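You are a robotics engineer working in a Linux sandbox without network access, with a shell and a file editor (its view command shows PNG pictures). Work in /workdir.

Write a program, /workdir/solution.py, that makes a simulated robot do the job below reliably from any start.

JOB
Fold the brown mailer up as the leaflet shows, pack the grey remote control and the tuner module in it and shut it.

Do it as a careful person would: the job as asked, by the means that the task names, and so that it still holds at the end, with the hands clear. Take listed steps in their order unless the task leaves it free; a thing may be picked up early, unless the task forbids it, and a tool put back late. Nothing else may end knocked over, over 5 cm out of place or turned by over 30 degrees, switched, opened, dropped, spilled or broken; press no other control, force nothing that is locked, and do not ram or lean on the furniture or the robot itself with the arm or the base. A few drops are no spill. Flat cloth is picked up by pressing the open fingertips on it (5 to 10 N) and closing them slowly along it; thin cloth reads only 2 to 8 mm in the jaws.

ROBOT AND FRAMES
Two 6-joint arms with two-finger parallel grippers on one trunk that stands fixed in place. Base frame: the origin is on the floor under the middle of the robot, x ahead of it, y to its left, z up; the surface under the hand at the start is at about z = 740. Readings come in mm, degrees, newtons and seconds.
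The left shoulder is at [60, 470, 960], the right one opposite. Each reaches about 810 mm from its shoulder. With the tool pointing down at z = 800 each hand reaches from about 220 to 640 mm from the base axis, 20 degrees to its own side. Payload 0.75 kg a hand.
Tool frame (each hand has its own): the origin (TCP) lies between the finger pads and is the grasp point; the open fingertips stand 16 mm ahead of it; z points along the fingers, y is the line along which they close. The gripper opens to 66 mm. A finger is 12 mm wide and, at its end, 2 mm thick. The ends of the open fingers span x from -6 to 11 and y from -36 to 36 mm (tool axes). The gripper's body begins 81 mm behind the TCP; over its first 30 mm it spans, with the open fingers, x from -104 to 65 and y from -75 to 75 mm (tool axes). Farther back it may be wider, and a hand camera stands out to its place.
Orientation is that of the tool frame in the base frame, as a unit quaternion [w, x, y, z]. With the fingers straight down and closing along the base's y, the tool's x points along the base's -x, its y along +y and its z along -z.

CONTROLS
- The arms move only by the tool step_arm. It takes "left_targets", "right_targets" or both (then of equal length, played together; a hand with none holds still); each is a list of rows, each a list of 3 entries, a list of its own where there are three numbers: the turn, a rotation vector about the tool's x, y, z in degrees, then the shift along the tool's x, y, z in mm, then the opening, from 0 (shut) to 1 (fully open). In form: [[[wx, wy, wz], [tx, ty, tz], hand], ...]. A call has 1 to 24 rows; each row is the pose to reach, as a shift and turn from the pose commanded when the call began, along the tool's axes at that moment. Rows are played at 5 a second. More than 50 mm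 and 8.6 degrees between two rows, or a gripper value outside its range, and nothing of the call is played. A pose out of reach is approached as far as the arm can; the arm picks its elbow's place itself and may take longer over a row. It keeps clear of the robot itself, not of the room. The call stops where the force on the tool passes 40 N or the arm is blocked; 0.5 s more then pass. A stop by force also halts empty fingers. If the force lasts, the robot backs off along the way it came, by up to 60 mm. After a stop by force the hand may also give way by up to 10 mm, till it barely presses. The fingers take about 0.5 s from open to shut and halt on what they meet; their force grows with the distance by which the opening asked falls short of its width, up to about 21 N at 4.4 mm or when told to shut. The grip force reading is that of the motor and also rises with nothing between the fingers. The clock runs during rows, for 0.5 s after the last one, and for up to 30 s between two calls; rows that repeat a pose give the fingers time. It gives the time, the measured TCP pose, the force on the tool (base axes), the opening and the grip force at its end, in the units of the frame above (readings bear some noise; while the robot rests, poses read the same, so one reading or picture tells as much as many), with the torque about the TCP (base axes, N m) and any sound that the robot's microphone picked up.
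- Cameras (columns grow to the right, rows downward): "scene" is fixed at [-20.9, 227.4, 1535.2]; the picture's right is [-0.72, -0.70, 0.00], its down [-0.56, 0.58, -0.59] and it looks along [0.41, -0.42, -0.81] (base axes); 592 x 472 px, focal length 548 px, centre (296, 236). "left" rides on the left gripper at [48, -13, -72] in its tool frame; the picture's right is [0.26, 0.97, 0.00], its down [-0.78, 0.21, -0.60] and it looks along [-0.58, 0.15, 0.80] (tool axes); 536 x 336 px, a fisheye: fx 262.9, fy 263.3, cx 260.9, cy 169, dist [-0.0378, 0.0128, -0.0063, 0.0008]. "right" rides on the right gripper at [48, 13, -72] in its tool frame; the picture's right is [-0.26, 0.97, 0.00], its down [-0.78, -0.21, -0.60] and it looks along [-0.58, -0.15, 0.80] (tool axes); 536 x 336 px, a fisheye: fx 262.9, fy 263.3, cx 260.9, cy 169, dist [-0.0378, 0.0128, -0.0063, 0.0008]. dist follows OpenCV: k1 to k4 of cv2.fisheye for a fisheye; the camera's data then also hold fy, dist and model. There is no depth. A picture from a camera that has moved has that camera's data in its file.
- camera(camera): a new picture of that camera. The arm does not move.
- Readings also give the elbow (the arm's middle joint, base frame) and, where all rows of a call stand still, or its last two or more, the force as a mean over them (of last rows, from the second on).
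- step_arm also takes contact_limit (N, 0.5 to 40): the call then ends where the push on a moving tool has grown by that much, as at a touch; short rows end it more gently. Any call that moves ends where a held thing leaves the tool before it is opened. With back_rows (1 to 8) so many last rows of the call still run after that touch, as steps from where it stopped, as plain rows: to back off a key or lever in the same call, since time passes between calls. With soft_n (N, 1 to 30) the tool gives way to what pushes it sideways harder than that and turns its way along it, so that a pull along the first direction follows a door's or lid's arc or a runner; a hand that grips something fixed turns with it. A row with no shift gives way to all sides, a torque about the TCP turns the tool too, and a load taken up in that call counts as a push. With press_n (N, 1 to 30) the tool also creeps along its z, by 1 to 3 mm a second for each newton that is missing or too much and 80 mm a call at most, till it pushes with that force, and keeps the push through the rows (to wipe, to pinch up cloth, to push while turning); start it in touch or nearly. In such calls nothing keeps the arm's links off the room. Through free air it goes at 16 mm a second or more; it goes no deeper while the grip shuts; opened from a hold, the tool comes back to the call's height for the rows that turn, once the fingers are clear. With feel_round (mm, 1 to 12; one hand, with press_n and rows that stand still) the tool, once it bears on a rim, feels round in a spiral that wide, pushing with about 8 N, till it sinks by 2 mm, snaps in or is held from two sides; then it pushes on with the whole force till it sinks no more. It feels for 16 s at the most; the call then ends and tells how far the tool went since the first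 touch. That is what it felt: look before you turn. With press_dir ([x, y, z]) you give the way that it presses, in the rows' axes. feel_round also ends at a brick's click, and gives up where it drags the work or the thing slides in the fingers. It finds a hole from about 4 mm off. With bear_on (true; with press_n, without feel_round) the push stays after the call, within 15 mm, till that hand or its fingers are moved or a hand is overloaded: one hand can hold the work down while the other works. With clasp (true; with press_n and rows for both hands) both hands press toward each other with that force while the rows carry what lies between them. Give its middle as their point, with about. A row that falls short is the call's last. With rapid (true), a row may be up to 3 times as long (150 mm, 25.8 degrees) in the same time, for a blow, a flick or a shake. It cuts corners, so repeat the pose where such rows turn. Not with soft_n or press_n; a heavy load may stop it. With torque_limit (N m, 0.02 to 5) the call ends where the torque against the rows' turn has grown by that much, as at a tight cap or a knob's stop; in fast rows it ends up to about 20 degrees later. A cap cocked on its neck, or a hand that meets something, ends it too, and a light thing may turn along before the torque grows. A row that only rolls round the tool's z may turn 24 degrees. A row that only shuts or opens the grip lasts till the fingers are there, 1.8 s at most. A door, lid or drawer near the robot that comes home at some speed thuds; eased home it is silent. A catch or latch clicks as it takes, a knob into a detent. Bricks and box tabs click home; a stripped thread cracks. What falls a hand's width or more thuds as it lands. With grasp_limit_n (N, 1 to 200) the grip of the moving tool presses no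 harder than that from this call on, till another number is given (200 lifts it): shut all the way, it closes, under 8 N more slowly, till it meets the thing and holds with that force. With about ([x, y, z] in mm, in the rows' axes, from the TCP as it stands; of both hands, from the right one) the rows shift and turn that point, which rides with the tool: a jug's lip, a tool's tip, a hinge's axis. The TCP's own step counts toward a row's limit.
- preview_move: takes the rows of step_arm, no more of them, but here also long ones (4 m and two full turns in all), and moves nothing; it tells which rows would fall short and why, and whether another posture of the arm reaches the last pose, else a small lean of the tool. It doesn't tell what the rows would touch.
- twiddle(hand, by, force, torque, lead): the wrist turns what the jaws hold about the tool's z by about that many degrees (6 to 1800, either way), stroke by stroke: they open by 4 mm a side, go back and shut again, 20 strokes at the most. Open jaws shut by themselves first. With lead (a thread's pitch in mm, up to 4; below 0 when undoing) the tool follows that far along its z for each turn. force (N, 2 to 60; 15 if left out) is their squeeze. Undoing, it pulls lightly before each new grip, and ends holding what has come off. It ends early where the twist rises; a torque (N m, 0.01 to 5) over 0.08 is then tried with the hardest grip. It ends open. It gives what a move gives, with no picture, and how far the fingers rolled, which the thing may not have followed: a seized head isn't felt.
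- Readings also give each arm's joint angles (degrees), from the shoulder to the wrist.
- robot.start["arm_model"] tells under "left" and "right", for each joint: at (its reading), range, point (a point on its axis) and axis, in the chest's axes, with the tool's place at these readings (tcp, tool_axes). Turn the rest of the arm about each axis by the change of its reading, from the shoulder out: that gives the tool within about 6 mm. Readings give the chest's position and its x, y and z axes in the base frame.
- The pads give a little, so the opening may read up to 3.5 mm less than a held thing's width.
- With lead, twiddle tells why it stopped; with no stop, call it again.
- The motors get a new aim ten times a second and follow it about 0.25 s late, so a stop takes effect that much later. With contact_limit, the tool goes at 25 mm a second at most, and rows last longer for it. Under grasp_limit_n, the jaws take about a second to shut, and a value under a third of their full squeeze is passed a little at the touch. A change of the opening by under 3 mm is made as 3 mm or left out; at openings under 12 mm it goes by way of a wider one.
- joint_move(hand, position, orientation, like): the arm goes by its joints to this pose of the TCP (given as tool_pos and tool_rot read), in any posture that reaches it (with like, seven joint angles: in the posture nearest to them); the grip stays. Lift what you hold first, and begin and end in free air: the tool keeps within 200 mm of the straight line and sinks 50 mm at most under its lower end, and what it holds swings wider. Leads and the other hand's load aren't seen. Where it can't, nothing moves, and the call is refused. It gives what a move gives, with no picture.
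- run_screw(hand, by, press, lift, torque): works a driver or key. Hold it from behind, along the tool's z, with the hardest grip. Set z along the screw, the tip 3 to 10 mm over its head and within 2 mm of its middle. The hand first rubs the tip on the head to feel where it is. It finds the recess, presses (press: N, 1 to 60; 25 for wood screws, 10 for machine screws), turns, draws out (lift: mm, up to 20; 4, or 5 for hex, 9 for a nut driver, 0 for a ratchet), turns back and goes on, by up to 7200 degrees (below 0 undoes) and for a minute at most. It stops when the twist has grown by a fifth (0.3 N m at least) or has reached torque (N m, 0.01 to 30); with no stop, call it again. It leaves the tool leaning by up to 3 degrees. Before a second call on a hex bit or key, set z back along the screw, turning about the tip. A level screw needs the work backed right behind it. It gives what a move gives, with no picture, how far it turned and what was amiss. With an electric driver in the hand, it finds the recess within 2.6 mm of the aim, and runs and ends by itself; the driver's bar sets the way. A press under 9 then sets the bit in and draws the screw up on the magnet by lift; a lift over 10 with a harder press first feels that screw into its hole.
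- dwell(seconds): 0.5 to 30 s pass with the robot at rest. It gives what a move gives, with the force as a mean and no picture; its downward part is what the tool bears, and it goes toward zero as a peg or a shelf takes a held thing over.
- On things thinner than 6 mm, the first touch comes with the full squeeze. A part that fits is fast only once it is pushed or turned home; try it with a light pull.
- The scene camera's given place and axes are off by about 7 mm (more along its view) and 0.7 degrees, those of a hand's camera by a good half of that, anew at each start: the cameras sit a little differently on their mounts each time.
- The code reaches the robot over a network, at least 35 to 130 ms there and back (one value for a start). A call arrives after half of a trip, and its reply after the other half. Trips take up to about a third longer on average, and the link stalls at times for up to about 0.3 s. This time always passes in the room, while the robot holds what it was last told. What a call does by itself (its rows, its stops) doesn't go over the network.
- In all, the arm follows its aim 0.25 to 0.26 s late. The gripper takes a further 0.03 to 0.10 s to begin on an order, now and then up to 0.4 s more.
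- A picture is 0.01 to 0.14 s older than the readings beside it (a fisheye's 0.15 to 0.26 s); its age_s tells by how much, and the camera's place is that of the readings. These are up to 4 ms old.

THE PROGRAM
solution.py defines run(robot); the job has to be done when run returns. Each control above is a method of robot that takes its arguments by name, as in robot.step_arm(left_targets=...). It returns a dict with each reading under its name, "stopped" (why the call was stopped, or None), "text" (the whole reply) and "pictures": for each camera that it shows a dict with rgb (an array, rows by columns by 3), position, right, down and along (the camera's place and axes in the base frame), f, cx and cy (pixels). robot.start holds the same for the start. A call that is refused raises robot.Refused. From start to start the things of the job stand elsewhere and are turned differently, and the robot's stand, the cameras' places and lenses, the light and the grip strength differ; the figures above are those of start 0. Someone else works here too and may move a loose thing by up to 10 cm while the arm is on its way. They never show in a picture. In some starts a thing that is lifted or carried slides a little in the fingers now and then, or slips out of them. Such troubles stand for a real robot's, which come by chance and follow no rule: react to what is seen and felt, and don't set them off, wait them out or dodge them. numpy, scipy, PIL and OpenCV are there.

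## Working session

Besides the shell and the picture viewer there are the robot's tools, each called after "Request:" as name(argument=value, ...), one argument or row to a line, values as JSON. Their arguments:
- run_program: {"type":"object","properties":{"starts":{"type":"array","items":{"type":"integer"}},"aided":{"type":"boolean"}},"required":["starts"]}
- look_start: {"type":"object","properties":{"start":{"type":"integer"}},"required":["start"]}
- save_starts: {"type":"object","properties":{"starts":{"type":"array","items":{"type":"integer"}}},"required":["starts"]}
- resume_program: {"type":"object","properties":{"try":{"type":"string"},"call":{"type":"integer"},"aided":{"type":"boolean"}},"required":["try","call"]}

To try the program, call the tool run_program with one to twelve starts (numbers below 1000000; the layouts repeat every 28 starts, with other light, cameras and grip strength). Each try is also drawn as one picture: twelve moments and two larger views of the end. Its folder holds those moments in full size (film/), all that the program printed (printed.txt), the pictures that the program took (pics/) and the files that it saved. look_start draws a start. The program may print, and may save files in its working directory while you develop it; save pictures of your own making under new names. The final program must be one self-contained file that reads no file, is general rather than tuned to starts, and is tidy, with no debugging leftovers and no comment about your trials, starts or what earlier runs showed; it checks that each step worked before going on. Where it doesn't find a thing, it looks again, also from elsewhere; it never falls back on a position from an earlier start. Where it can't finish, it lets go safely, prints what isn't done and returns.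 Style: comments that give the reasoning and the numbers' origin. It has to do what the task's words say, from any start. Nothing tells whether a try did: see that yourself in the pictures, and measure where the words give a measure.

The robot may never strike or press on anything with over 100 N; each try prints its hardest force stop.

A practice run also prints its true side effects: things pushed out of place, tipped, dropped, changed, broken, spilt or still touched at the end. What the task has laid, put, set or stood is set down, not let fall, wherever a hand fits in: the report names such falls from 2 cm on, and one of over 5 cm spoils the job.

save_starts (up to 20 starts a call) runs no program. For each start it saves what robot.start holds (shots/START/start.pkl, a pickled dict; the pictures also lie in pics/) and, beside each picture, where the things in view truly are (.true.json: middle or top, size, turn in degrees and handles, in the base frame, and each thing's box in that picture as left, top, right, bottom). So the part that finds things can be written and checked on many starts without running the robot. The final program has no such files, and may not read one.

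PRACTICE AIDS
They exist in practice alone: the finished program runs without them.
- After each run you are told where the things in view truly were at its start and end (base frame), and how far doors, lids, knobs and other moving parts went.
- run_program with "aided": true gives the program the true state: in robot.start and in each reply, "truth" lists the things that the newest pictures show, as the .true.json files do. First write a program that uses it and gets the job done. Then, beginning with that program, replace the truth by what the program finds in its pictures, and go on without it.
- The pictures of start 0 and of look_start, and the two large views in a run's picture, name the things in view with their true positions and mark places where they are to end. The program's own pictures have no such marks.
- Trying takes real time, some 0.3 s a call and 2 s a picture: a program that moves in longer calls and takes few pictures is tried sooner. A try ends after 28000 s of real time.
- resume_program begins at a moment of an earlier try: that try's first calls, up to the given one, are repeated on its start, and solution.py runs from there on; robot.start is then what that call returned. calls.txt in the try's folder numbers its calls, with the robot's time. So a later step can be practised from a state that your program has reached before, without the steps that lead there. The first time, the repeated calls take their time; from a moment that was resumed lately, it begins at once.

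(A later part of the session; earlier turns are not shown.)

```bash
cd /workdir && cat src/f_setup.py src/g_fold.py
```

```text
# ------------------------------------------------------------------------------------ the goods

def find_goods(bench, names):
    """Rough poses of goods on the table, seen by both hands; tells whether all were found."""
    views = [bench.look(arm) for arm in bench.arms]
    allowed = (Plan.X > 220) & (Plan.X < 680) & ~Plan.cover(mailer_faces(bench.B, bench.angles)[:1])
    # The remote comes first: the tuner's shape would fit on it too, but not the other way round.
    for name in sorted(names):
        score, T = max((find_block(view, GOODS[name], allowed) for view in views), key=lambda found: found[0])
        if score < .65:
            return False
        bench.goods[name] = T
        allowed &= ~Plan.cover(block_faces(T, GOODS[name]), 20)
    return True


def locate_goods(bench, names):
    for x, y in ((330, 330), (280, 200), (380, 440)):
        bench.play({arm: arm.swing(Row(pose((x, y * arm.sign, 1000), aim(-10 * arm.sign, 90)), 1.0))
                    for arm in bench.arms})
        if find_goods(bench, names):
            return
    raise Trouble(f'the {" or the ".join(names)} was not found')


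def over_block(T, turn, height, back=0.0, grip=1.0):
    """The row for fingers pointing down across a block at T, their tips at a height over its foot."""
    R = aim(turn, 90)
    return Row(T @ pose(height * Z_AXIS + back * R[:, 0] - TIP[2] * R[:, 2], R), grip)


def best_turn(arm, *places):
    """Which way round the hand takes a block: the one that leaves the joints most room."""
    return max((90, -90), key=lambda turn: min(arm.margin(over_block(T, turn, height, back).pose) for T in places
                                               for height, back in ((6, 0), (100, 60))))


def pick(bench, name):
    """Take a good by its sides and lift it 2 cm; returns the arm and its turn."""
    size = GOODS[name]
    for _ in range(4):
        T = bench.goods[name]
        arm = bench.left if T[1, 3] > bench.B[1, 3] else bench.right
        turn = best_turn(arm, T)
        # From the first pose the fingers hide nothing of it; the second shows it is still there.
        bench.travel(arm, over_block(T, turn, 100, 60), wait=1)
        view = bench.look(arm)
        _, T = find_block(view, size, np.hypot(Plan.X - T[0, 3], Plan.Y - T[1, 3]) < 40)
        T, fit = fit_block(view, T if T[:3, 0] @ bench.goods[name][:3, 0] > 0 else T @ planar((0, 0, 180)), size)
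        if fit.share > .5:
            bench.go(arm, over_block(T, turn, 45), wait=1)
            T, fit = fit_block(bench.look(arm), T, size)
        if fit.share > .5:
            bench.go(arm, over_block(T, turn, 22), over_block(T, turn, 6), mm=8, wait=1)
            bench.grip(arm, 0.0, grasp_limit_n=200)
            if abs(arm.width - size[0]) < 5:
                bench.goods[name] = T
                return arm, turn
            bench.grip(arm, 1.0)
        bench.rise(arm, 90)
        locate_goods(bench, bench.goods)
    raise Trouble(f'the {name} could not be picked up')


def carry(bench, arm, name, rows):
    """Play rows with a good in the hand, and make sure that it is still there."""
    bench.trace(arm, rows, carrying=True)
    if arm.width < GOODS[name][0] - 8:
        raise Slipped(f'the {name} slipped')


def move_good(bench, name, spot):
    """Carry a good to a free spot, 3 cm over the table so that it has not far to fall."""
    arm, turn = pick(bench, name)
    T = bench.goods[name]
    goal = max((on_table(*spot, yaw_of(T) + d) for d in range(-90, 91, 15)),
               key=lambda G: min(arm.margin(over_block(G, turn, 6).pose), 20) - abs(G[0, 1]) * 5)
    path = [over_block(P, turn, height, grip=0.0) for P, height in ((T, 36), (goal, 36), (goal, 12))]
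    try:
        carry(bench, arm, name, arm.line(path, mm=15))
        bench.go(arm, over_block(goal, turn, 5, grip=0.0), mm=3, wait=1)
        bench.goods[name] = goal
    except Slipped:
        pass
    bench.grip(arm, 1.0)
    bench.rise(arm, 90)


# --------------------------------------------------------------------------------- making room

WORK_X = 376        # nearer, the hands meet the robot's deck; farther, they do not reach across


def room_ahead(views):
    """How far ahead the table is free for the lid: up to the leaflet's foot."""
    white = np.maximum(*(Plan.of(view, view.grey, 0) for view in views))
    # The sheet leans back, so from the hands it looks like a white field beyond its foot.
    field = cv2.morphologyEx((white > .5).astype(np.uint8), cv2.MORPH_OPEN, np.ones((25, 3), np.uint8))
    return Plan.X[(field > 0) & (Plan.X > 600) & (abs(Plan.Y) < 80)].min(initial=800)


def slide_path(B, goal, room):
    """Poses of the blank on its way, 5 mm or less apart; the lid's end stays short of room."""
    rim = np.concatenate(mailer_faces(np.eye(4), {}))
    start, end = (vec(*T[:2, 3], yaw_of(T)) for T in (B, goal))
    path = []
    for x, y, yaw in np.linspace(start, end, int(norm((end - start) * (1, 1, 2)) / 5) + 2):
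        path.append(on_table(min(x, room - 4 - (rim @ rot(Z_AXIS, yaw)[0]).max()), y, yaw))
    return path


def needed_room(path):
    """Cells of the plan that the blank passes over or that the fingers need beside it."""
    sides = apply(path[-1], [(x, y, 0) for x, y in ((-130, 180), (-70, 275), (45, 275), (125, 180),
                                                    (125, -180), (45, -275), (-70, -275), (-130, -180))])
    return Plan.cover([face for B in path[::2] + path[-1:] for face in mailer_faces(B, {})[::2]], 15) | Plan.cover([sides])


def clear_table(bench):
    """Choose the place for the work, and move the goods out of its way."""
    for _ in range(5):
        locate_goods(bench, GOODS)
        views = [bench.look(arm) for arm in bench.arms]
        bench.room = room_ahead(views)
        bench.goal = on_table(min(WORK_X, bench.room - END_X - 8), -10, 0)
        needed = needed_room(slide_path(bench.B, bench.goal, bench.room))
        lies_on = {name: Plan.cover(block_faces(T, GOODS[name])) for name, T in bench.goods.items()}
        in_way = [name for name in GOODS if (lies_on[name] & needed).any()]
        if not in_way:
            return
        name = in_way[0]
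        T = bench.goods[name]
        bare = np.maximum(*(Plan.of(view, view.mat, 0) for view in views)) > .3
        bare = cv2.morphologyEx((bare | Plan.grown(lies_on[name], 20)).astype(np.uint8), cv2.MORPH_CLOSE, np.ones((4, 4)))
        # The nearest spot on its side with bare mat all round, and within easy reach.
        side = np.sign(T[1, 3] - bench.B[1, 3])
        space = cv2.distanceTransform(bare & ~needed, cv2.DIST_L2, 5) * Plan.CELL
        reach = np.hypot(Plan.X - 60, Plan.Y - 470 * side)
        merit = (np.minimum(space, GOODS[name][1] / 2 + 15) - .05 * np.hypot(Plan.X - T[0, 3], Plan.Y - T[1, 3])
                 - np.maximum(reach - 540, 0) - np.maximum(300 - Plan.X, 0))
        spot = np.unravel_index(merit.argmax(), merit.shape)
        move_good(bench, name, (Plan.X[spot], Plan.Y[spot]))
    raise Trouble('no room could be made for the mailer')


def slide_blank(bench, goal, room=np.inf):
    """Draw the blank to a goal with a fingertip on either side wall."""
    for _ in range(5):
        distance, angle = gap(bench.B, goal)
        if distance < 7 and angle < 2.5:
            return
        path = [bench.B] + slide_path(bench.B, goal, room)[1:]

        def touch(arm, B, height, force=np.zeros(3)):
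            R = aim(-90 * arm.sign, 62)
            return Row(pose(apply(B, (20, 128 * arm.sign, CARD + sole(R, 0) + height)) - R @ TIP, R), 0.0, force)

        def pull(arm, last, B):
            # The card rubs on the mat with 0.4 of the fingers' 5 N.
            way = (touch(arm, B, 0).pose - touch(arm, last, 0).pose)[:3, 3]
            return touch(arm, B, 0, 2 * way / (norm(way) + .5) - 5 * Z_AXIS)

        bench.play({arm: arm.swing(touch(arm, path[0], 80)) for arm in bench.arms})
        bench.play({arm: arm.line([touch(arm, path[0], 8)], mm=15) for arm in bench.arms})
        bench.play({arm: [touch(arm, path[0], 0, -f * Z_AXIS) for f in (0, 2, 4, 5)]
                    + [pull(arm, a, b) for a, b in zip(path, path[1:])] for arm in bench.arms})
        bench.play({arm: [touch(arm, path[-1], 0, -f * Z_AXIS) for f in (5, 5, 2, 0)]
                    + arm.line([touch(arm, path[-1], 90)]) for arm in bench.arms})
        bench.B = path[-1]
        bench.park(bench.left)
        bench.survey(bench.right)
    raise Trouble('the mailer could not be drawn into place')


def set_up(bench):
    bench.find_blank()
    bench.calibrate(FIRST_SIGHTS)


def make_room(bench):
    clear_table(bench)
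    slide_blank(bench, bench.goal, bench.room)
    bench.park(*bench.arms)
    bench.calibrate(CLOSE_SIGHTS)


# -------------------------------------------------------------------------------- folding the tray
# A crease of this card springs back fully from 12 degrees, and from more to about 0.58 of the
# excess. So a flap that is to stay upright is first folded nearly double.

HOLD = 12       # N on the floor panel: far more than it takes to bend a crease (2 to 3 N)


def hold_floor(bench, arm, x=0, pitch=60):
    R = aim(-90, pitch, 180)
    bench.travel(arm, bench.at(arm, (x, 42, 85), R))
    bench.go(arm, bench.at(arm, (x, 42, 10), R), mm=15)
    bench.trace(arm, [bench.at(arm, (x, 42, 4), R, force=(0, 0, -HOLD * k)) for k in (.2, .4, .7, 1)])


def let_go(bench, arm):
    bench.press(arm, .6 * HOLD, .3 * HOLD, 0)
    bench.rise(arm, 80)


def sole(R, finger):
    """How far the lowest corner of a fingertip lies under the middle of its inner edge."""
    return -min((R @ (x, finger * y, 0))[2] for x in (-5.5, 5.5) for y in (0, 2))


def beside(bench, arm, x, y, z, pitch, grip=1.0, force=(0, 0, 0)):
    """The row for the outer finger's tip at a side flap; its jaws close across the flap's edge."""
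    R = aim(-90, pitch, -90)
    return bench.at(arm, (x, y, z + sole(R, 1)), R, grip, 1, force)


def pry_up(bench, arm, x, edge, length, squeeze, top, depth):
    """Lift a side flap off the table by its edge.

    No finger fits under flat card. So the outer pad stands on the table, the jaws press it against
    the edge with a set force, and it rises, taking the edge along by friction. The inner finger
    stays in the air, and the other hand takes up the push.
    """
    holder, hinge = bench.other(arm), edge - length

    def row(y, z, angle=0.0, share=0.0, grip=1.0):
        c, s = cos_sin(angle)
        return beside(bench, arm, x, y, z, 81, force=.75 * squeeze * share * vec(0, -c, -s))._replace(grip=grip)

    def braced(shares):
        push = row(edge, 0, share=1 - 4 / squeeze).force
        return [holder.row._replace(force=-HOLD * Z_AXIS - k * push) for k in shares]

    bench.travel(arm, row(edge + 7, 80))
    bench.go(arm, row(edge + 7, 5), mm=15)
    bench.go(arm, row(edge + 7, -depth), row(edge + 2, -depth), mm=2)
    bench.play({arm: [row(edge, -depth, 0, k, 0.0) for k in (.3, .6, 1)], holder: braced((.3, .6, 1))},
               grasp_limit_n=squeeze)
    arc = [(hinge + length * cos_sin(a)[0], length * cos_sin(a)[1], a) for a in range(1, top + 1)]
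    bench.trace(arm, [row(*place, 1, 0.0) for place in arc])
    y, z, _ = arc[-1]
    bench.play({arm: [row(y, z + 1, top, .5), row(y + 5, z + 3)], holder: braced((.5, 0))}, grasp_limit_n=200)
    bench.go(arm, row(edge + 7, z + 3), mm=15)


def crease_ear(bench, arm, end, depth):
    """Leave an ear upright; end is 1 for the back wall's and -1 for the front wall's."""
    name = f'{arm.name} {"back" if end > 0 else "front"} ear'
    if bench.angles[name] < 15:
        pry_up(bench, arm, 82 * end, 143, 53, 4, 53, depth)
    else:
        bench.travel(arm, beside(bench, arm, 82 * end, 150, 80, 80))

    def row(y, z, angle=0):
        # The hand stands upright at the front, where the deck is near; at the back it leans to reach.
        return beside(bench, arm, 82 * end, y, z, np.interp(angle, (80, 140), (65 if end > 0 else 80, 80)), .8)

    def under(angle):
        (c, s), r = cos_sin(angle), np.interp(angle, (10, 45), (48, 42))
        return row(EAR_Y + r * c + HALF * s, r * s - HALF * c, angle)

    bench.go(arm, row(149, 6), row(138, 7), *map(under, range(20, 161, 10)), mm=10, wait=2)
    bench.go(arm, row(80, 45, 160), row(100, 70, 160), row(100, 110, 160))
    bench.angles[name] = 86.0


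def prepare_side(bench, arm):
    """Crease both ears of a side, and bend its inner wall so that a finger fits under it later."""
    holder, inner = bench.other(arm), f'{arm.name} inner'
    ears = {1: f'{arm.name} back ear', -1: f'{arm.name} front ear'}
    bench.park(arm)
    hold_floor(bench, holder)
    bench.survey(arm)
    for depth in (1.5, 3, 2, 4):        # mm by which the finger aims under the table's top
        for end, ear in ears.items():
            if bench.angles[ear] < 75:
                crease_ear(bench, arm, end, depth)
        if bench.angles[inner] < 14:
            pry_up(bench, arm, -3, 221, 60, 9, 46, depth)
            bench.angles[inner] = 20.0
            bench.rise(arm, 80)
        bench.survey(arm, {inner: range(0, 45, 5), **dict.fromkeys(ears.values(), range(0, 101, 10))})
        if bench.angles[inner] >= 14 and all(bench.angles[ear] >= 75 for ear in ears.values()):
            return
    raise Trouble(f'the flaps on the {arm.name} could not be lifted')


def tilt_wall(bench, arm, end):
    """Bend the back (end 1) or front wall up by its ear, so that a finger fits under it later."""
    name, R, pinch = ('back', aim(0, 96), (36, 36)) if end > 0 else ('front', aim(0, 76), (30, 38))
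    point = vec((WALL_X + pinch[0]) * end, EAR_Y + 1, HALF + pinch[1]) + 10 * R[:, 2]

    def row(angle, grip=0.0, over=0):
        T = turn_about((WALL_X * end, 0, HALF), -end * Y_AXIS, angle) @ pose(point, R)
        return bench.at(arm, T[:3, 3] + (0, 0, over), T[:3, :3], grip)

    for _ in range(3):
        now = bench.angles[name]
        bench.travel(arm, row(now, .4, 60))
        bench.go(arm, row(now, .4), mm=15, wait=1)
        bench.grip(arm, 0.0, grasp_limit_n=200)
        # Beyond 54 degrees the hand's camera would meet the other ear.
        bench.trace(arm, map(row, [*np.arange(now, 54, 3), 54, 54, 49, 44, 39, 34]))
        bench.grip(arm, .3)
        bench.rise(arm, 70)
        bench.angles[name] = 15.0
        bench.survey(arm, {name: range(0, 41, 3)})
        if bench.angles[name] > 8:
            return
    raise Trouble(f'the {name} wall could not be lifted')


def raise_front(bench, arm):
    """Push the front wall upright with one finger, and end holding it between both."""
    def row(x, z, grip=1.0, upright=0.0, force=0.0):
        R = rot(X_AXIS, -15 * upright) @ aim(0, 84 + 6 * upright, -90)
        return bench.at(arm, (x, 44, z + sole(aim(0, 84, -90), 1)), R, grip, 1, (force, 0, 0))

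    def under(angle, r, grip=1.0):
        c, s = cos_sin(angle)
        return row(-WALL_X - r * c - HALF * s, max(r * s - HALF * c, 0), grip, np.interp(angle, (30, 90), (0, 1)),
                   grip * np.interp(angle, (0, 30, 90), (1, 1.6, 2.5)))

    bench.travel(arm, row(-125, 80))
    bench.go(arm, row(-125, 4), mm=15, wait=1)
    bench.go(arm, row(-112, 4), mm=4)
    bench.trace(arm, [under(a, np.interp(a, (0, 50), (56, 46))) for a in (*range(6, 31, 3), *range(35, 91, 5))])
    bench.trace(arm, [under(90, r, grip) for r, grip in ((43, .8), (40, .6), (38, .4), (36, .2), (36, 0), (36, 0))])
    bench.angles['front'] = 87.0


def astride(bench, arm, x, z, pitch, grip, y=EAR_Y + 1):
    """The row for fingers that reach in over the front wall, one on each side of a side wall."""
    R = aim(0, pitch, 180)
    return bench.at(arm, (x, y, z + sole(R, 0)), R, grip)


def prop_front(bench, arm):
    """Stand the open fingers astride the front ear: they pin the floor and keep the front wall up."""
    bench.travel(arm, astride(bench, arm, 0, 100, 56, .4))
    bench.go(arm, astride(bench, arm, 10, 35, 48, .4), astride(bench, arm, 23, 9, 44, .4), mm=12, wait=1)
    bench.go(arm, astride(bench, arm, 26, CARD, 44, .4), mm=3, wait=1)
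    bench.press(arm, 3, 6, 10, 14)


def raise_back(bench, arm):
    """Raise the back wall by the lid's far end, where it takes least force, till its ear is in the other hand."""
    holder, start = bench.other(arm), bench.angles['back']

    def row(angle, inward, away=(0, 0, 0)):
        # The lower finger goes under the tuck from the side, and the hand rolls as the lid rises.
        share = np.interp(angle, (start, 90), (0, 1))
        point = vec(WALL_X + 200, 78.5, 0) + inward * vec(.33, -.82, -.47)
        R = aim(-68 - 4 * share, 28, -62 + 52 * share)
        return bench.at(arm, apply(turn_about((WALL_X, 0, HALF), -Y_AXIS, angle), point) + away, R, 1.0, 1)

    bench.travel(arm, row(start - 3, -25, (0, 0, 60)))
    bench.go(arm, row(start - 3, 16, (0, 35, 0)), row(start - 3, 16), mm=12)
    # The lid's own crease gives by some degrees, so the push goes on to 96.
    bench.trace(arm, [row(a, np.interp(a, (start, start + 20), (16, 32))) for a in np.linspace(start, 96, 31)])
    bench.trace(holder, [holder.row._replace(grip=0.0, force=-10 * Z_AXIS)] * 3, grasp_limit_n=200)
    bench.go(arm, row(86, 32), row(86, -25), mm=10)
    bench.angles['back'] = 87.0


def at_side(bench, arm, y, z, pitch, width=0.0, force=(0, 0)):
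    """The row for the inner finger's tip at a side wall, 22 mm ahead of its middle to miss the lid."""
    R = aim(-90, pitch, -90) @ rot(Y_AXIS, -12)
    return bench.at(arm, (-22, y, z), R, width / OPEN, -1, (0, *force))


def roll_side(bench, arm):
    """Raise an outer side wall, roll the inner wall over the ears, and press its tabs into their slots."""
    def row(*place, **more):
        return at_side(bench, arm, *place, **more)

    def raising(angle):
        # The shut fingers push just beyond the outer wall's top crease.
        point = (SIDE_Y, HALF) + np.interp(angle, (8, 40, 88), (84, 80, 75)) * vec(*cos_sin(angle + 15))
        return row(*point, np.interp(angle, (40, 88), (50, 76)), force=cos_sin(angle + 110))

    def both(y, z, outer_y, outer_z):
        return row(y, z, np.degrees(np.arctan2(outer_y - y, z - outer_z)), np.hypot(outer_y - y, z - outer_z))

    bench.travel(arm, row(232, 45, 50))
    bench.go(arm, row(226, 10, 50), mm=12, wait=1)
    bench.go(arm, *(row(*p, 50) for p in ((214, 10), (209, 21), (201, 31), (186, 31), (171, 34))), mm=4)
    bench.trace(arm, map(raising, (*range(10, 31, 2), *range(33, 85, 3))))
    # The outer finger now holds the outer wall up while the inner one sweeps the inner wall down:
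    # y and z of the one tip and of the other.
    bench.trace(arm, [row(85, 74, 76, width) for width in (2, 7, 15, 24, 26)])
    tips = vec((85, 74, 110, 68), (79, 66, 107, 60), (75, 56, 104, 52), (68, 40, 98, 40), (65, 29, 96, 33),
               (73, 28.5, 95, 32), (80, 30.5, 95, 32), (87, 33, 95, 32))
    for a, b in zip(tips, tips[1:]):
        bench.trace(arm, [both(*p) for p in np.linspace(a, b, 5)[1:]])
    bench.trace(arm, [row(90.5, 32, pitch) for pitch in (83, 83, 86, 90, 90)])
    # Sliding down the pinched wall draws the tabs to their slots.
    for heights in ((31, 30, 28, 26), (24, 22, 20, 18)):
        bench.trace(arm, [row(90.5, z, 90, force=(0, -min(12, 3 * (32 - z)))) for z in heights], grasp_limit_n=14)
    bench.trace(arm, [Row(arm.tool() @ pose((0, 0, -3)), .4)] * 3, grasp_limit_n=200)
    bench.rise(arm, 60)
    bench.go(arm, row(89, 80, 90), wait=3)
    bench.go(arm, row(89, 69, 90), mm=4, wait=1)
    bench.trace(arm, [row(89, 65, 90, force=(0, -force)) for force in (3, 6, 9, 12, 15, 18, 20, 20)])
    bench.rise(arm, 30)


def lock_side(bench, arm):
    bench.clicks = 0
    roll_side(bench, arm)
    if bench.clicks < 2:
        raise Trouble(f'the tabs of the {arm.name} wall did not click home')
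    bench.angles.update({f'{arm.name} {part}': 90.0 for part in ('outer', 'top', 'inner', 'front ear', 'back ear')})


def prepare_left(bench):
    prepare_side(bench, bench.left)
    bench.park(bench.left)
    let_go(bench, bench.right)


def prepare_right(bench):
    prepare_side(bench, bench.right)


def tilt_walls(bench):
    tilt_wall(bench, bench.right, 1)
    if bench.B[0, 3] < WORK_X - 7:
        # With the lid off the table there is room under the leaning leaflet.
        let_go(bench, bench.left)
        slide_blank(bench, on_table(WORK_X, bench.goal[1, 3], 0))
        hold_floor(bench, bench.left)
    tilt_wall(bench, bench.right, -1)
    let_go(bench, bench.left)


def raise_walls(bench):
    left, right = bench.arms
    hold_floor(bench, left, 22, 66)
    bench.survey(right)
    raise_front(bench, right)
    let_go(bench, left)
    bench.survey(left, {'front': range(10, 101, 10)}, OVERVIEWS[::-1])
    prop_front(bench, left)
    bench.grip(right, .3)
    bench.rise(right, 70)


def raise_lid(bench):
    right = bench.right
    bench.survey(right, {'front': range(10, 101, 10)}, OVERVIEWS[::-1])
    raise_back(bench, right)
    bench.survey(right, {'back': range(10, 101, 10)}, OVERVIEWS[::-1])


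def lock_right(bench):
    lock_side(bench, bench.right)


def lock_left(bench):
    left, right = bench.arms
    bench.go(left, Row(left.row.pose, .4), wait=2)
    bench.rise(left, 90)
    bench.go(left, astride(bench, left, -10, 130, 60, .4))
    bench.park(left)
    bench.survey(right)
    bench.travel(right, astride(bench, right, -6, 100, 58, .45, 89))
    bench.go(right, astride(bench, right, 6, 40, 53, .45, 89), astride(bench, right, 18, 9, 50, .45, 89), mm=12, wait=1)
    bench.go(right, astride(bench, right, 18, CARD, 50, .45, 89), mm=3, wait=1)
    bench.press(right, 3, 6, 10, 14)
    bench.grip(right, 0.0, grasp_limit_n=200)
    bench.survey(left, None, OVERVIEWS[::-1])
    lock_side(bench, left)
    bench.park(left)
    bench.go(right, Row(right.row.pose, .45), wait=2)
    bench.go(right, astride(bench, right, 6, 40, 53, .45, 89), astride(bench, right, -6, 110, 58, .45, 89), mm=15)
```

```bash
cd /workdir && cat src/h_pack.py src/probe.py mk.sh rs.sh sv.py dry2.py
```

```text
# ------------------------------------------------------------------------------------- packing
# The lid stands over the back wall, so a hand only gets into the tray leaning toward the front.
# Both goods therefore go in at the back, and the first is drawn forward to make room.

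INSIDE = ((-35, 90, 190, -80, 85, 0), (-45, 60, 200, -40, 88, 0))      # poses that see the tray's floor


def leaning(bench, turn, x, z, lean, grip=0.0, force=(0, 0, 0)):
    """The row for fingertips in the tray's middle plane, with the jaws closing from front to back."""
    R = rot(Y_AXIS, -lean) @ aim(turn, 90)
    return Row(bench.B @ pose(vec(x, 0, z) - TIP[2] * R[:, 2], R), grip, bench.B[:3, :3] @ force)


def leaning_turn(bench, arm):
    return max((90, -90), key=lambda turn: arm.margin(leaning(bench, turn, 16, 10, 22).pose))


def put_in(bench, name, x, lean, extra):
    """Set a good down in the tray at x; its lower edge is 5 mm plus extra over the fingers' reach."""
    arm, _ = pick(bench, name)
    turn, width = leaning_turn(bench, arm), GOODS[name][0]
    z = CARD + 5 + width / 2 * cos_sin(lean)[1] + extra

    def row(height, grip=0.0):
        # Going down half as slanted as the hand leans keeps both fingers clear of the walls.
        return leaning(bench, turn, x - (height - z) * np.tan(np.radians(lean)) / 2, height, lean, grip)

    outside = Row(pose(230 * arm.sign * Y_AXIS) @ row(120).pose, 0.0)
    carry(bench, arm, name, arm.line([Row(pose(90 * Z_AXIS) @ arm.row.pose, 0.0)], mm=15))
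    carry(bench, arm, name, arm.swing(outside))
    carry(bench, arm, name, arm.line([row(120), row(z + 8)], mm=15))
    bench.go(arm, row(z), mm=3, wait=1)
    bench.grip(arm, (width + 8) / OPEN)
    bench.go(arm, row(z + 25, arm.row.grip), mm=8)
    bench.go(arm, row(130, arm.row.grip), mm=15)
    del bench.goods[name]
    return arm


def find_inside(bench, arm, name, x_range):
    """A good's pose in the tray, in the mailer's frame, or None."""
    view = bench.survey(arm, None, INSIDE)
    allowed = Plan.cover([apply(bench.B, [(x_range[i], y, 0) for i, y in ((0, -55), (1, -55), (1, 55), (0, 55))])])
    score, T = find_block(view, GOODS[name], allowed, CARD)
    T, fit = fit_block(view, pose(CARD * Z_AXIS) @ T, GOODS[name])
    return inv(bench.B) @ T if score > .5 and fit.share > .3 else None


def draw_tuner(bench, arm, start, end):
    """Draw the tuner from one x to another with a fingertip on its top."""
    turn, top = leaning_turn(bench, arm), CARD + GOODS['tuner module'][2] - 1

    def row(x, z, force=(0, 0, 0)):
        # The lean suits the place: clear of the lid at the back, and of the front wall ahead.
        return leaning(bench, turn, x + 6, z, np.interp(x, (-24, 16), (17.5, 22)), force=force)

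    bench.travel(arm, row(-20, 130))
    bench.go(arm, row(start - 6, top + 25), mm=15)
    bench.go(arm, row(start, top), mm=4, wait=1)
    bench.trace(arm, [row(start, top, (0, 0, -2))] * 2
                + [row(x, top, (1.5 * np.sign(end - start), 0, -2)) for x in np.linspace(start, end, 12)])
    bench.go(arm, row(end - 2, 60), row(-20, 130), mm=12)


def pack_tuner(bench):
    bench.survey(bench.right)
    locate_goods(bench, bench.goods)
    arm = put_in(bench, 'tuner module', 16, 22, 0)
    # Its front must stay behind x = -49, where the tuck comes down, and the remote needs 42 mm behind it.
    for _ in range(4):
        T = find_inside(bench, arm, 'tuner module', (-36, 36))
        if T is None:
            raise Trouble('the tuner module is not in the mailer')
        if abs(T[0, 3] + 21) < 5:
            break
        draw_tuner(bench, arm, T[0, 3], -20)
    bench.park(arm)


def pack_remote(bench):
    arm = put_in(bench, 'remote control', 28, 27, 3)
    if find_inside(bench, arm, 'remote control', (5, 36)) is None:
        raise Trouble('the remote control is not in the mailer')
    bench.park(arm)


# ------------------------------------------------------------------------------ shutting the lid

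SHUT_X = 360        # the lid's top is reached only this near


def at_front(bench, arm, x, y, z, grip):
    return bench.at(arm, (x, y, z), aim(-90, 85), grip)


def hold_front(bench, arm):
    """Pinch the front wall from above and press down on it."""
    bench.travel(arm, at_front(bench, arm, -75, 220, 100, .45))
    bench.go(arm, *(at_front(bench, arm, x, 28, z, .45) for x, z in ((-75, 90), (-57, 72), (-57, 38))), mm=15, wait=1)
    bench.grip(arm, 0.0, grasp_limit_n=200)


def free_front(bench, arm):
    bench.press(arm, 4, 0)
    bench.grip(arm, .4)
    bench.go(arm, *(at_front(bench, arm, *point, .4) for point in ((-57, 28, 72), (-75, 28, 90), (-75, 220, 100))))


def slide_tray(bench, arm, goal):
    """Slide the tray by its front wall, which the hand holds."""
    bench.go(arm, Row(goal @ inv(bench.B) @ arm.row.pose, 0.0, -Z_AXIS), mm=5, deg=1.5, wait=1)
    bench.B = goal


def crease_tuck(bench, arm):
    """Pinch the tuck from the side and roll it to 112 degrees; it springs back to about 55."""
    lid = panel_frames(bench.angles)['lid']

    def row(angle, y=53, grip=0.0):
        T = lid @ turn_about((TUCK_X, 0, 0), -Y_AXIS, angle) @ pose((TUCK_X + 35, y, 0), aim(-90, 0, 90))
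        return bench.at(arm, T[:3, 3], T[:3, :3], grip)

    now = bench.angles['tuck']
    bench.travel(arm, row(now, 170, .6))
    bench.go(arm, row(now, 53, .6), mm=15, wait=1)
    bench.grip(arm, 0.0, grasp_limit_n=200)
    bench.trace(arm, map(row, [*np.arange(now, 112, 4.5), 112, 112, *range(105, 55, -7)]))
    bench.grip(arm, .4)
    bench.go(arm, row(56, 170, .4), mm=15)
    bench.angles['tuck'] = 54.0


def crease_wing(bench, arm):
    """Sweep a wing round with one fingertip and press it flat on the lid; it springs back to square."""
    lid, name = panel_frames(bench.angles)['lid'], f'{arm.name} wing'

    def row(out, ahead, grip=1.0, force=(0, 0)):
        # Low on the wing, so that the push bends the wing's crease and not the lid's.
        T = lid @ pose((LID_X + 57, WING_Y + out, ahead), aim(-90, 0, -90) @ rot(Y_AXIS, 15))
        return bench.at(arm, T[:3, 3], T[:3, :3], grip, -1, lid[:3, :3] @ (0, *force))

    def behind(angle):
        (c, s), r = cos_sin(angle), np.interp(angle, (30, 90), (45, 39))
        give = np.interp(angle, (0, 25, 50, 100), (0, 6, 6, 0))         # the lid yields to the push
        return row(r * c + 2 * s, r * s - 2 * c + give, force=(-s, c))

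    bench.travel(arm, row(95, -22))
    bench.go(arm, row(45, -22), mm=15)
    bench.trace(arm, map(behind, range(-20, 143, 6)))
    bench.trace(arm, [row(-32, HALF + 33 * g, g) for g in (.8, .6, .4, .2, .1, 0, 0, 0)], grasp_limit_n=10)
    bench.trace(arm, [row(-32, HALF + 33 * g, g) for g in (.3, .6, 1)]
                + [row(*p) for p in ((-20, 42), (0, 45), (20, 42), (40, 40), (70, 40), (100, 40))], grasp_limit_n=200)
    bench.angles[name] = 91.0


def crease_right(bench):
    left, right = bench.arms
    hold_front(bench, left)
    slide_tray(bench, left, on_table(SHUT_X, 0, 0))
    bench.press(left, 3, 6, 8)
    bench.survey(right, None, OVERVIEWS[::-1])
    crease_tuck(bench, right)
    crease_wing(bench, right)
    bench.park(right)
    free_front(bench, left)
    bench.survey(left, {'right wing': range(0, 101, 10), 'tuck': range(0, 91, 10)})
    bench.park(left)


def crease_left(bench):
    left, right = bench.arms
    hold_front(bench, right)
    bench.press(right, 3, 6, 8)
    bench.survey(left, None, OVERVIEWS[::-1])
    crease_wing(bench, left)
    bench.park(left)
    free_front(bench, right)
    bench.survey(right, {'left wing': range(0, 101, 10)})


def shut_lid(bench, arm=None, r=38, tucked=121):
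    """Tip the lid over with the tuck folded under, and press it home."""
    arm, y = arm or bench.right, 10

    def spots(lid, tuck):
        """The fingers' places on the tuck and on the lid, r from their crease, and the tuck's inward normal."""
        frames = panel_frames({**bench.angles, 'lid': lid, 'tuck': tuck})
        return (apply(frames['tuck'], (TUCK_X + r, y, -HALF)), apply(frames['lid'], (TUCK_X - r, y, -HALF)),
                frames['tuck'][:3, 2])

    def pushing(lid, tuck, pitch, off=0):
        point, _, inward = spots(lid, tuck)
        return bench.at(arm, point - off * inward, aim(0, pitch, 90) @ rot(Y_AXIS, -24), 1.0, -1,
                        inward * np.interp(tuck, (bench.angles['tuck'], 100), (0, 2.5)))

    def spanning(front, rear, force):
        across = rear - front
        R = rot(across, -24) @ aim(0, np.degrees(np.arctan2(across[0], across[2])), 90)
        return bench.at(arm, rear, R, min(norm(across) / OPEN, 1.0), 1, force)

    def clamping(lid, tuck, down=0.0):
        c, s = cos_sin(lid)
        return spanning(*spots(lid, tuck)[:2], (-1.2 * c, 0, -1.2 * s - down))

    def leaving(lid, down):
        x, _, z = spots(68, tucked)[0]
        front = vec(np.interp(lid, (68, 72, 80, 90), (x, x - 4, -62, -74)), y, np.interp(lid, (68, 90), (z, 72)))
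        return spanning(front, spots(lid, tucked)[1], (0, 0, -down))

    steps = vec((bench.angles['lid'], bench.angles['tuck'], 72), (10, 80, 86), (22, 93, 102))
    above = pushing(*steps[0], 25)
    bench.travel(arm, above._replace(pose=pose(200 * arm.sign * Y_AXIS) @ above.pose))
    bench.go(arm, above, pushing(*steps[0], 4), mm=15, wait=1)
    for a, b in zip(steps, steps[1:]):
        bench.trace(arm, [pushing(*step) for step in np.linspace(a, b, 8)[1:]])
    bench.trace(arm, [clamping(*step) for step in np.linspace((22, 96, 2.5), (24, tucked, 1.5), 8)] + [clamping(24, tucked)])
    for lids in (range(27, 46, 3), range(48, 61, 2), range(62, 69, 2)):
        bench.trace(arm, [clamping(lid, tucked) for lid in lids])
    for lids in (range(69, 77), range(78, 91, 2)):
        bench.trace(arm, [leaving(lid, 3) for lid in lids])
    bench.trace(arm, [leaving(90, down) for down in (5, 7, 9, 9)])
    bench.rise(arm, 60)
    bench.angles.update(lid=90.0, tuck=90.0)
    bench.survey(arm, {'lid': range(0, 91, 5)})
    if bench.angles['lid'] < 84:
        raise Trouble('the lid did not stay shut')
    bench.park(arm)


STEPS = (set_up, make_room, prepare_left, prepare_right, tilt_walls, raise_walls, raise_lid, lock_right, lock_left,
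         pack_tuner, pack_remote, crease_right, crease_left, shut_lid)


def run(robot):
    bench = Bench(robot)
    try:
        for step in STEPS:
            step(bench)
    except (Trouble, robot.Refused) as trouble:
        print(f'Not finished: {trouble}.')


# ============================ development probe (not part of the final program)
import pickle, copy, inspect, traceback, time, os
np.set_printoptions(precision=1, suppress=True, linewidth=250)
TN = {n: 'brown mailer ' + {'front': 'front wall', 'back': 'back wall', 'lid': 'lid', 'tuck': 'tuck flap'}.get(
    n, n.replace('outer', 'outer wall').replace('top', 'wall top').replace('inner', 'inner wall').replace('wing', 'lid wing')) for n in list(PANELS)[1:]}
def short(n): return ''.join(w[0] for w in n.split()[:-1]) + n.split()[-1][:3] if ' ' in n else n
class Spy:
    def __init__(s, robot):
        s.robot, s.start, s.Refused = robot, robot.start, robot.Refused
        s.n = 0; s.ang = {}; s.B = None; s.things = {}; s.lines = []; s.log = []; s.states = {}; s.shown = {}; s.last = robot.start; s.t0 = time.time(); s.note(robot.start)
    def note(s, r):
        T = r.get('truth')
        if T:
            T = {t['name']: t for t in (T['things'] if isinstance(T, dict) else T)}; s.things.update(T)
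            s.ang.update({n: T[k]['now'] for n, k in TN.items() if k in T}); m = T.get('brown mailer')
            if m: s.B = on_table(*m['centre'][:2], m['yaw'] + 90)
        return r
    def call(s, f, k):
        r = s.note(getattr(s.robot, f)(**k)); s.n += 1
        if f != 'camera': s.last = r
        if r.get('stopped'): s.say('STOP', r['stopped'][:90])
        if r.get('heard'): s.say('HEARD', r['heard'])
        for key in r:
            if 'out of reach' in key: s.say('REACH', key[:6], str(r[key])[:150])
        return r
    def step_arm(s, **k): return s.call('step_arm', k)
    def camera(s, **k): return s.call('camera', k)
    def dwell(s, **k): return s.call('dwell', k)
    def say(s, *a): s.lines.append(f'#{s.n} ' + ' '.join(str(np.round(x, 1)) if isinstance(x, (np.ndarray, float)) else str(x) for x in a))
    def changes(s):
        now = {k: round(v) for k, v in s.ang.items()}; out = ' '.join(f'{short(k)}={v}' for k, v in now.items() if abs(v - s.shown.get(k, 0)) > 1)
        s.shown.update({k: v for k, v in now.items() if abs(v - s.shown.get(k, 0)) > 1})
        if s.B is not None:
            b = vec(*s.B[:2, 3], yaw_of(s.B)).round().astype(int)
            if abs(b - s.shown.get('B', 0)).max() > 1: s.shown['B'] = b; out += f' B{b}'
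        return out
def caller():
    skip = ('caller', 'play', 'trace', 'go', 'travel', 'grip', 'press', 'rise', 'park', 'carry', 'look', 'survey', 'measure', 'wrapped', '<genexpr>', '<listcomp>')
    f = inspect.currentframe()
    while f.f_code.co_name in skip: f = f.f_back
    return f'{f.f_code.co_name}:{f.f_lineno - f.f_code.co_firstlineno}'
def wrap(cls, name):
    def deco(g):
        f = cls[name] if isinstance(cls, dict) else getattr(cls, name)
        def wrapped(*a, **k): return g(f, *a, **k)
        cls.__setitem__(name, wrapped) if isinstance(cls, dict) else setattr(cls, name, wrapped)
    return deco
@wrap(Rig, 'play')
def play(f, b, paths, *a, **k):
    s = b.robot
    if hasattr(type(s.robot), 'check'): s.robot.check(b, b.orders_for(paths), caller())
    try: return f(b, paths, *a, **k)
    finally:
        arm = list(paths)[0]
        if b.B is not None: s.say('.', caller(), arm.name[0], b.tip(arm), 'F', (arm.mirror @ b.B[:3, :3].T @ s.last[arm.name + '_ft_force']).round().astype(int), 'w', arm.width, s.changes())
@wrap(Rig, 'look')
def look(f, b, arm=None):
    s = b.robot; v = f(b, arm); v.arm = arm
    s.log.append(dict(n=s.n, cam=arm.name if arm else 'scene', by=caller(), picture=v.picture, camera=v.camera, seen=v.seen > 0, B=b.B, angles=dict(b.angles), tB=s.B, tang=dict(s.ang), things={k: t for k, t in s.things.items() if 'mailer' not in k}, goods=dict(b.goods)))
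    return v
def off(s, B): return None if s.B is None else vec(*(inv(s.B) @ B)[:2, 3], yaw_of(inv(s.B) @ B))
FITS = []
@wrap(Fit, '__init__')
def fit_init(f, self, *a): f(self, *a); FITS.append(self)
def fit_says(): x = FITS[-1]; return f'n{x.count} s{x.share:.2f} e{x.error:.2f}'
@wrap(Bench, 'measure')
def measure(f, b, view, B, scans):
    ok = f(b, view, B, scans); s = b.robot; s.log[-1].update(fitB=b.B, fit=dict(b.angles), ok=ok, scans=scans)
    s.say('SURVEY', caller(), view.arm.name[0], ok, fit_says(), 'B', vec(*b.B[:2, 3], yaw_of(b.B)).round(), 'off', off(s, b.B), ' '.join(f'{short(k)}={v:.0f}/{s.ang.get(k, -99):.0f}' for k, v in b.angles.items() if (abs(v - s.ang.get(k, v)) > 5 or k in (scans or ()))))
    return ok
@wrap(Bench, 'fit_errors')
def fit_errors(f, b): m = f(b); b.robot.say('. cal', b.sightings[-1].arm.name[0], fit_says(), 'misfit', m, 'off', off(b.robot, b.B)); return m
@wrap(globals(), 'fit_block')
def _fit_block(f, view, T, size):
    R, fit = f(view, T, size); s = SPY[0]; t = s.things.get('tuner module' if size[0] == 40 else 'grey remote control')
    s.say('BLOCK', caller(), fit_says(), vec(*R[:2, 3], yaw_of(R)).round(), 'off', t and vec(*(R[:2, 3] - t['centre'][:2]), (yaw_of(R) - t['yaw'] + 90) % 180 - 90)); return R, fit
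@wrap(globals(), 'find_block')
def _find_block(f, view, size, *a):
    sc, T = f(view, size, *a); SPY[0].say('. find', size[1], f'{sc:.2f}', vec(*T[:2, 3], yaw_of(T)).round()); return sc, T
SPY = []
def freeze(b):
    return dict(B=b.B, angles=dict(b.angles), goods=dict(b.goods), places=list(b.places), sightings=[(x.arm.name, *x[1:]) for x in b.sightings], more={k: v for k, v in vars(b).items() if k not in ('robot', 'arms', 'left', 'right', 'sightings', 'B', 'angles', 'goods', 'places')},
                arms=[(a.errors, tuple(a.order.row), tuple(a.order[1:])) for a in b.arms], spy=(b.robot.n, dict(b.robot.ang), b.robot.B, dict(b.robot.things)), last={k: v for k, v in b.robot.last.items() if k != 'pictures'})
def thaw(b, st):
    b.B, b.angles, b.goods, b.places = st['B'], dict(st['angles']), dict(st['goods']), list(st['places']); vars(b).update(st['more'])
    b.sightings = [Sighting(getattr(b, x[0]), *x[1:]) for x in st['sightings']]
    for a, (e, row, rest) in zip(b.arms, st['arms']): a.errors = e; a.order = Order(Row(*row), *rest)
    s = b.robot; s.n, s.ang, s.B, s.things = st['spy']
def run(robot):
    s = Spy(robot); SPY[:] = [s]; b = Bench(s); names = [f.__name__ for f in STEPS]; first = 0
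    try:
        if RESUME:
            import glob
            thaw(b, pickle.load(open(glob.glob(f'/workdir/runs/{RESUME[0]:03d}_*/states.pkl')[0], 'rb'))[RESUME[1]]); first = names.index(RESUME[1]) + 1
        if hasattr(type(robot), 'prepare'): first = robot.prepare(b, names, first)
        for f in STEPS[first:]:
            f(b); s.states[f.__name__] = freeze(b); s.say('MARK', f.__name__, 't', s.last.get('t'), f'real {time.time() - s.t0:.0f}', s.changes())
            if f.__name__ == UNTIL: break
        print('ok')
    except Exception as e:
        s.say('FAIL', [f'{x.name}:{x.lineno}' for x in traceback.extract_tb(e.__traceback__) if x.name != 'wrapped'][1:], repr(e)); print(s.lines[-1][-150:])
    finally:
        open('say.txt', 'w').write('\n'.join(s.lines) + '\n'); pickle.dump(s.log, open('log.pkl', 'wb')); pickle.dump(s.states, open('states.pkl', 'wb'))
#!/bin/bash
# mk.sh final | mk.sh [until] [run mark]
cd /workdir; cat src/[a-h]_*.py > solution.py
[ "$1" = final ] && exit
cat src/probe.py >> solution.py
echo "UNTIL = '$1'" >> solution.py
if [ -n "$2" ]; then echo "RESUME = ($2, '$3')" >> solution.py; grep "MARK $3 " runs/$(printf %03d $2)_*/say.txt; else echo "RESUME = None" >> solution.py; fi
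[ -f src/extra.py ] && cat src/extra.py >> solution.py
python3 -m py_compile solution.py
#!/bin/bash
# rs.sh N [grep pattern]: say.txt of the last N runs (headline lines only unless a pattern is given)
cd /workdir
for d in $(ls -d runs/* | tail -${1:-1}); do echo "== $d"; if [ -n "$2" ]; then grep -E "$2" $d/say.txt; else grep -vE '^#[0-9]+ \. ' $d/say.txt; fi | cut -c1-${W:-170}; done
"""sv.py run[_start] calls... : sheet of logged views with overlays (yellow: estimate, red: truth)"""
import sys,glob,pickle,os
exec(''.join(open(f).read() for f in sorted(glob.glob('/workdir/src/[a-c]_*.py'))))
from tools import mosaic
np.set_printoptions(precision=1,suppress=True,linewidth=200)
def rd(r): 
    n,_,s=str(r).partition('_'); return sorted(glob.glob(f'/workdir/runs/{int(n):03d}_start{s or "*"}'))[0]
def load(r): return pickle.load(open(rd(r)+'/log.pkl','rb'))
def view(e):
    v=View(e['picture'],e['camera']); m=e['seen'].astype(np.float32); v.seen=m
    for k in('mat','card','grey','card_only'): setattr(v,k,getattr(v,k)*m)
    return v
def draw(im,v,faces,col,k):
    for f in faces:
        if (apply(inv(v.camera),f)[:,2]>3).all(): cv2.polylines(im,[(((v.project(f)+.5)*k-.5)*16).astype(np.int32)],True,col,1,cv2.LINE_AA,4)
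def image(e,mode='o',k=1):
    v=view(e); im=np.clip(e['picture']['rgb'][...,::-1].astype(float)**.8*3.2,0,255).astype(np.uint8)
    if 'c' in mode: im=(np.dstack([v.grey,v.mat+v.grey*.6,v.card])*255).clip(0,255).astype(np.uint8)
    im=cv2.resize(im,None,fx=k,fy=k,interpolation=cv2.INTER_CUBIC if k>1 else cv2.INTER_AREA)
    if 't' in mode and e['tB'] is not None: draw(im,v,mailer_faces(e['tB'],e['tang'])[1::2],(0,0,255),k)
    if 'o' in mode and e['B'] is not None: draw(im,v,mailer_faces(e.get('fitB',e['B']),e.get('fit',e['angles']))[1::2],(0,255,255),k)
    cv2.putText(im,f"{e['n']}{e['cam'][0]}",(3,14),0,.5,(0,255,255),1); return im
if __name__=='__main__':
    ims=[]; mode=os.environ.get('M','o'); k=float(os.environ.get('K',1))
    for a in sys.argv[1:]:
        r,_,c=a.partition(':'); L=load(r); ims+=[image(e,mode,k) for e in L if not c or str(e['n']) in c.split(',')]
    mosaic(ims,'/workdir/v/a.png',int(os.environ.get('C',3)),1)
"""dry2.py first_step B.x B.y yaw [leaf]: kinematic run of solution.py with clearances."""
import sys,pickle,os,inspect
import numpy as np
from scipy.spatial import cKDTree
exec(open('/workdir/solution.py').read())
def _box(x,y,z,step=7.):
    ax=[np.linspace(a,b,max(2,int((b-a)/step)+1)) for a,b in(x,y,z)]; G=np.stack(np.meshgrid(*ax,indexing='ij'),-1); m=np.zeros(G.shape[:3],bool)
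    m[[0,-1]]=True; m[:,[0,-1]]=True; m[:,:,[0,-1]]=True; return G[m]
def _finger(z0,z1):
    out=[]
    for z in np.arange(z0,z1,-4.):
        yi=np.interp(-z,[-16.5,50,74],[0,7,8]); yo=np.interp(-z,[-16.5,20,40,74],[2,20,25,26]); xa=np.interp(-z,[-16.5,42,56],[-3,-25,-19]); xb=np.interp(-z,[-16.5,42,56],[8,26,20])
        out.append(_box((xa,xb),(yi,yo),(z,z+.01),6.))
    return np.concatenate(out)
FT=_finger(16.5,-82)
BODY=np.concatenate([_box((-19,19),(-75,75),(-98,-81)),_box((-37,12),(-18,18),(-134,-87)),_box((-68,-37),(-12,12),(-134,-118)),
    apply(pose((-87,0,-117),rot((0,1,0),25)),_box((-23,23),(-22,22),(-13,13))),_box((-30,38),(-30,30),(-225,-134),12)])
def shape(a,g):
    cam=np.concatenate([_box((44,65),(-13*a.sign-13,-13*a.sign+13),(-92,-70)),_box((20,46),(-13*a.sign-6,-13*a.sign+6),(-90,-84))])
    return np.concatenate([(FT+[0,33*g,0])*[1,s,1] for s in(1,-1)]),np.concatenate([BODY,cam])
def poly_dist(P,poly):
    poly=np.array(poly,float); a=poly; e=np.roll(poly,-1,0)-a; d=P[:,None,:2]-a; t=np.clip((d*e).sum(-1)/(e*e).sum(-1),0,1)
    r=norm(d-t[...,None]*e,axis=-1).min(1)
    cr=((a[:,1]>P[:,None,1])!=((a+e)[:,1]>P[:,None,1]))&(d[...,0]<e[:,0]*d[...,1]/np.where(e[:,1]==0,1e-9,e[:,1]))
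    return np.hypot(np.where(cr.sum(1)%2,0,r),P[:,2])-1.4
LEAF=float(os.environ.get('LEAF',640)); WIDE=float(os.environ.get('WIDE',300))
class Refused(Exception): pass
class Fake:
    Refused=Refused
    def __init__(s,start):
        s.start=start; s.r=dict(start); s.arms={h:Arm(h,k,start) for h,k in(('left',1),('right',-1))}; s.T={h:a.reading for h,a in s.arms.items()}; s.rows=0; s.calls=0
    def step_arm(s,left_targets=None,right_targets=None,**k):
        s.calls+=1; s.rows+=len(left_targets or right_targets)
        for h,rows in(('left',left_targets),('right',right_targets)):
            if rows is None: continue
            assert len(rows)<=24; prev=np.eye(4)
            for w,t,g in rows:
                D=pose(t,from_rotvec(w)); d,a=gap(prev,D); prev=D; assert d<=50 and a<=8.6 and 0<=g<=1,(d,a,g)
                q=s.arms[h].solve(s.T[h]@D); assert joint_margin(q)>0,('limit',q)
            s.T[h]=T=s.T[h]@D; s.r=dict(s.r); s.r[h+'_tool_pos']=T[:3,3].tolist(); s.r[h+'_tool_rot']=np.roll(Rotation.from_matrix(T[:3,:3]).as_quat(),1).tolist(); s.r[h+'_joint angles']=np.insert(q,2,0).tolist(); s.r[h+'_grip_width']=66*g if g else 40
        return s.r
    def check(s,b,orders,who):
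        free=any(f.function in('travel','park','locate_goods') for f in inspect.stack(0)[:6]); n=len(next(iter(orders.values()))); worst={}; F=panel_frames(b.angles)
        def low(k,v): worst[k]=min(worst.get(k,1e9),v)
        for i in sorted({*range(0,n,2),n-1}):
            rows={a:orders[a][i].row if a in orders else a.row for a in b.arms}; W={a:[apply(r.pose,p) for p in shape(a,r.grip)] for a,r in rows.items()}
            for a in orders:
                h=a.name[0]; P=np.concatenate(W[a]); Q=P[abs(P[:,1])<200]
                if len(Q): low(h+'leaf',((LEAF-Q[:,0])*.866+(Q[:,2]-740)*.5).min()-10)
                low(h+'deck',np.hypot(np.maximum(P[:,0]-185,0),np.maximum(P[:,2]-833,0)).min()-8); low(h+'table',W[a][1][:,2].min()-765)
                Q=P[P[:,2]<860]
                if len(Q) and h=='l': low('wide',WIDE-Q[:,1].max())
                low(h+'joint',joint_margin(orders[a][i].joints)-8)
                if b.B is not None:
                  for name in PANELS:
                    Q=apply(inv(b.B@F[name]),P if free else W[a][1]); Q=Q[abs(Q[:,2])<15]
                    if len(Q): low(h+('~' if free else 'body ')+short(name),poly_dist(Q,PANELS[name][3]).min()-(10 if free else 4))
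            low('hands',cKDTree(np.concatenate(W[b.left])).query(np.concatenate(W[b.right])[::2],distance_upper_bound=60)[0].min()-15)
        bad=' '.join(f'{k}:{v:.0f}' for k,v in worst.items() if v<0)
        if bad: print('  ',who,[f.function for f in inspect.stack(0) if f.function in [x.__name__ for x in STEPS]],bad)
    def prepare(s,b,names,first):
        b.B=on_table(*map(float,sys.argv[2:5])); b.goal=b.B; b.angles['back']=12.*(names.index(sys.argv[1])>4); b.room=LEAF
        b.goods={'tuner module':on_table(500,230,50),'remote control':on_table(420,-370,80)}; b.park(*b.arms)
        return names.index(sys.argv[1])
Bench.look=lambda b,arm=None:None
Bench.measure=lambda *a:True
def _sight(b,arm,sights):
    for x,y,z,hd,p,r in sights:
        R=arm.mirror@aim(hd,p,r)@arm.mirror; T=max([pose(b.B[:3,3]+arm.mirror@(x,y+k,z)-R@TIP,R) for k in(0,40,80,120)],key=lambda T:min(arm.margin(T),10))
        b.travel(arm,Row(T,1.))
    b.park(arm); return True
Bench.sight_blank=_sight; Bench.find_blank=lambda b:None
class Good: share=1
find_goods=lambda *a:True
find_block=lambda v,size,*a:(1,SPY[1].goods['tuner module' if size[0]==40 else 'remote control'])
fit_block=lambda v,T,size:(T,Good)
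XS=[16,-21,25,25,25]
def find_inside(b,arm,name,r): b.survey(arm,None,INSIDE); return pose((XS.pop(0),0,0))
def clear_table(b): b.goal=on_table(min(WORK_X,LEAF-END_X-8),-10,0)
_roll=roll_side
def roll_side(b,arm): _roll(b,arm); b.clicks=2
_init=Bench.__init__
def _i(b,r): _init(b,r); SPY.append(b)
Bench.__init__=_i
RESUME=None; UNTIL=os.environ.get('UNTIL','')
if __name__=='__main__':
    os.makedirs('/tmp/dry',exist_ok=True); os.chdir('/tmp/dry'); f=Fake(pickle.load(open('/workdir/shots/%s/start.pkl'%os.environ.get('S',10),'rb'))); run(f); print(f.calls,'calls',f.rows/5+f.calls*.6,'s')
```

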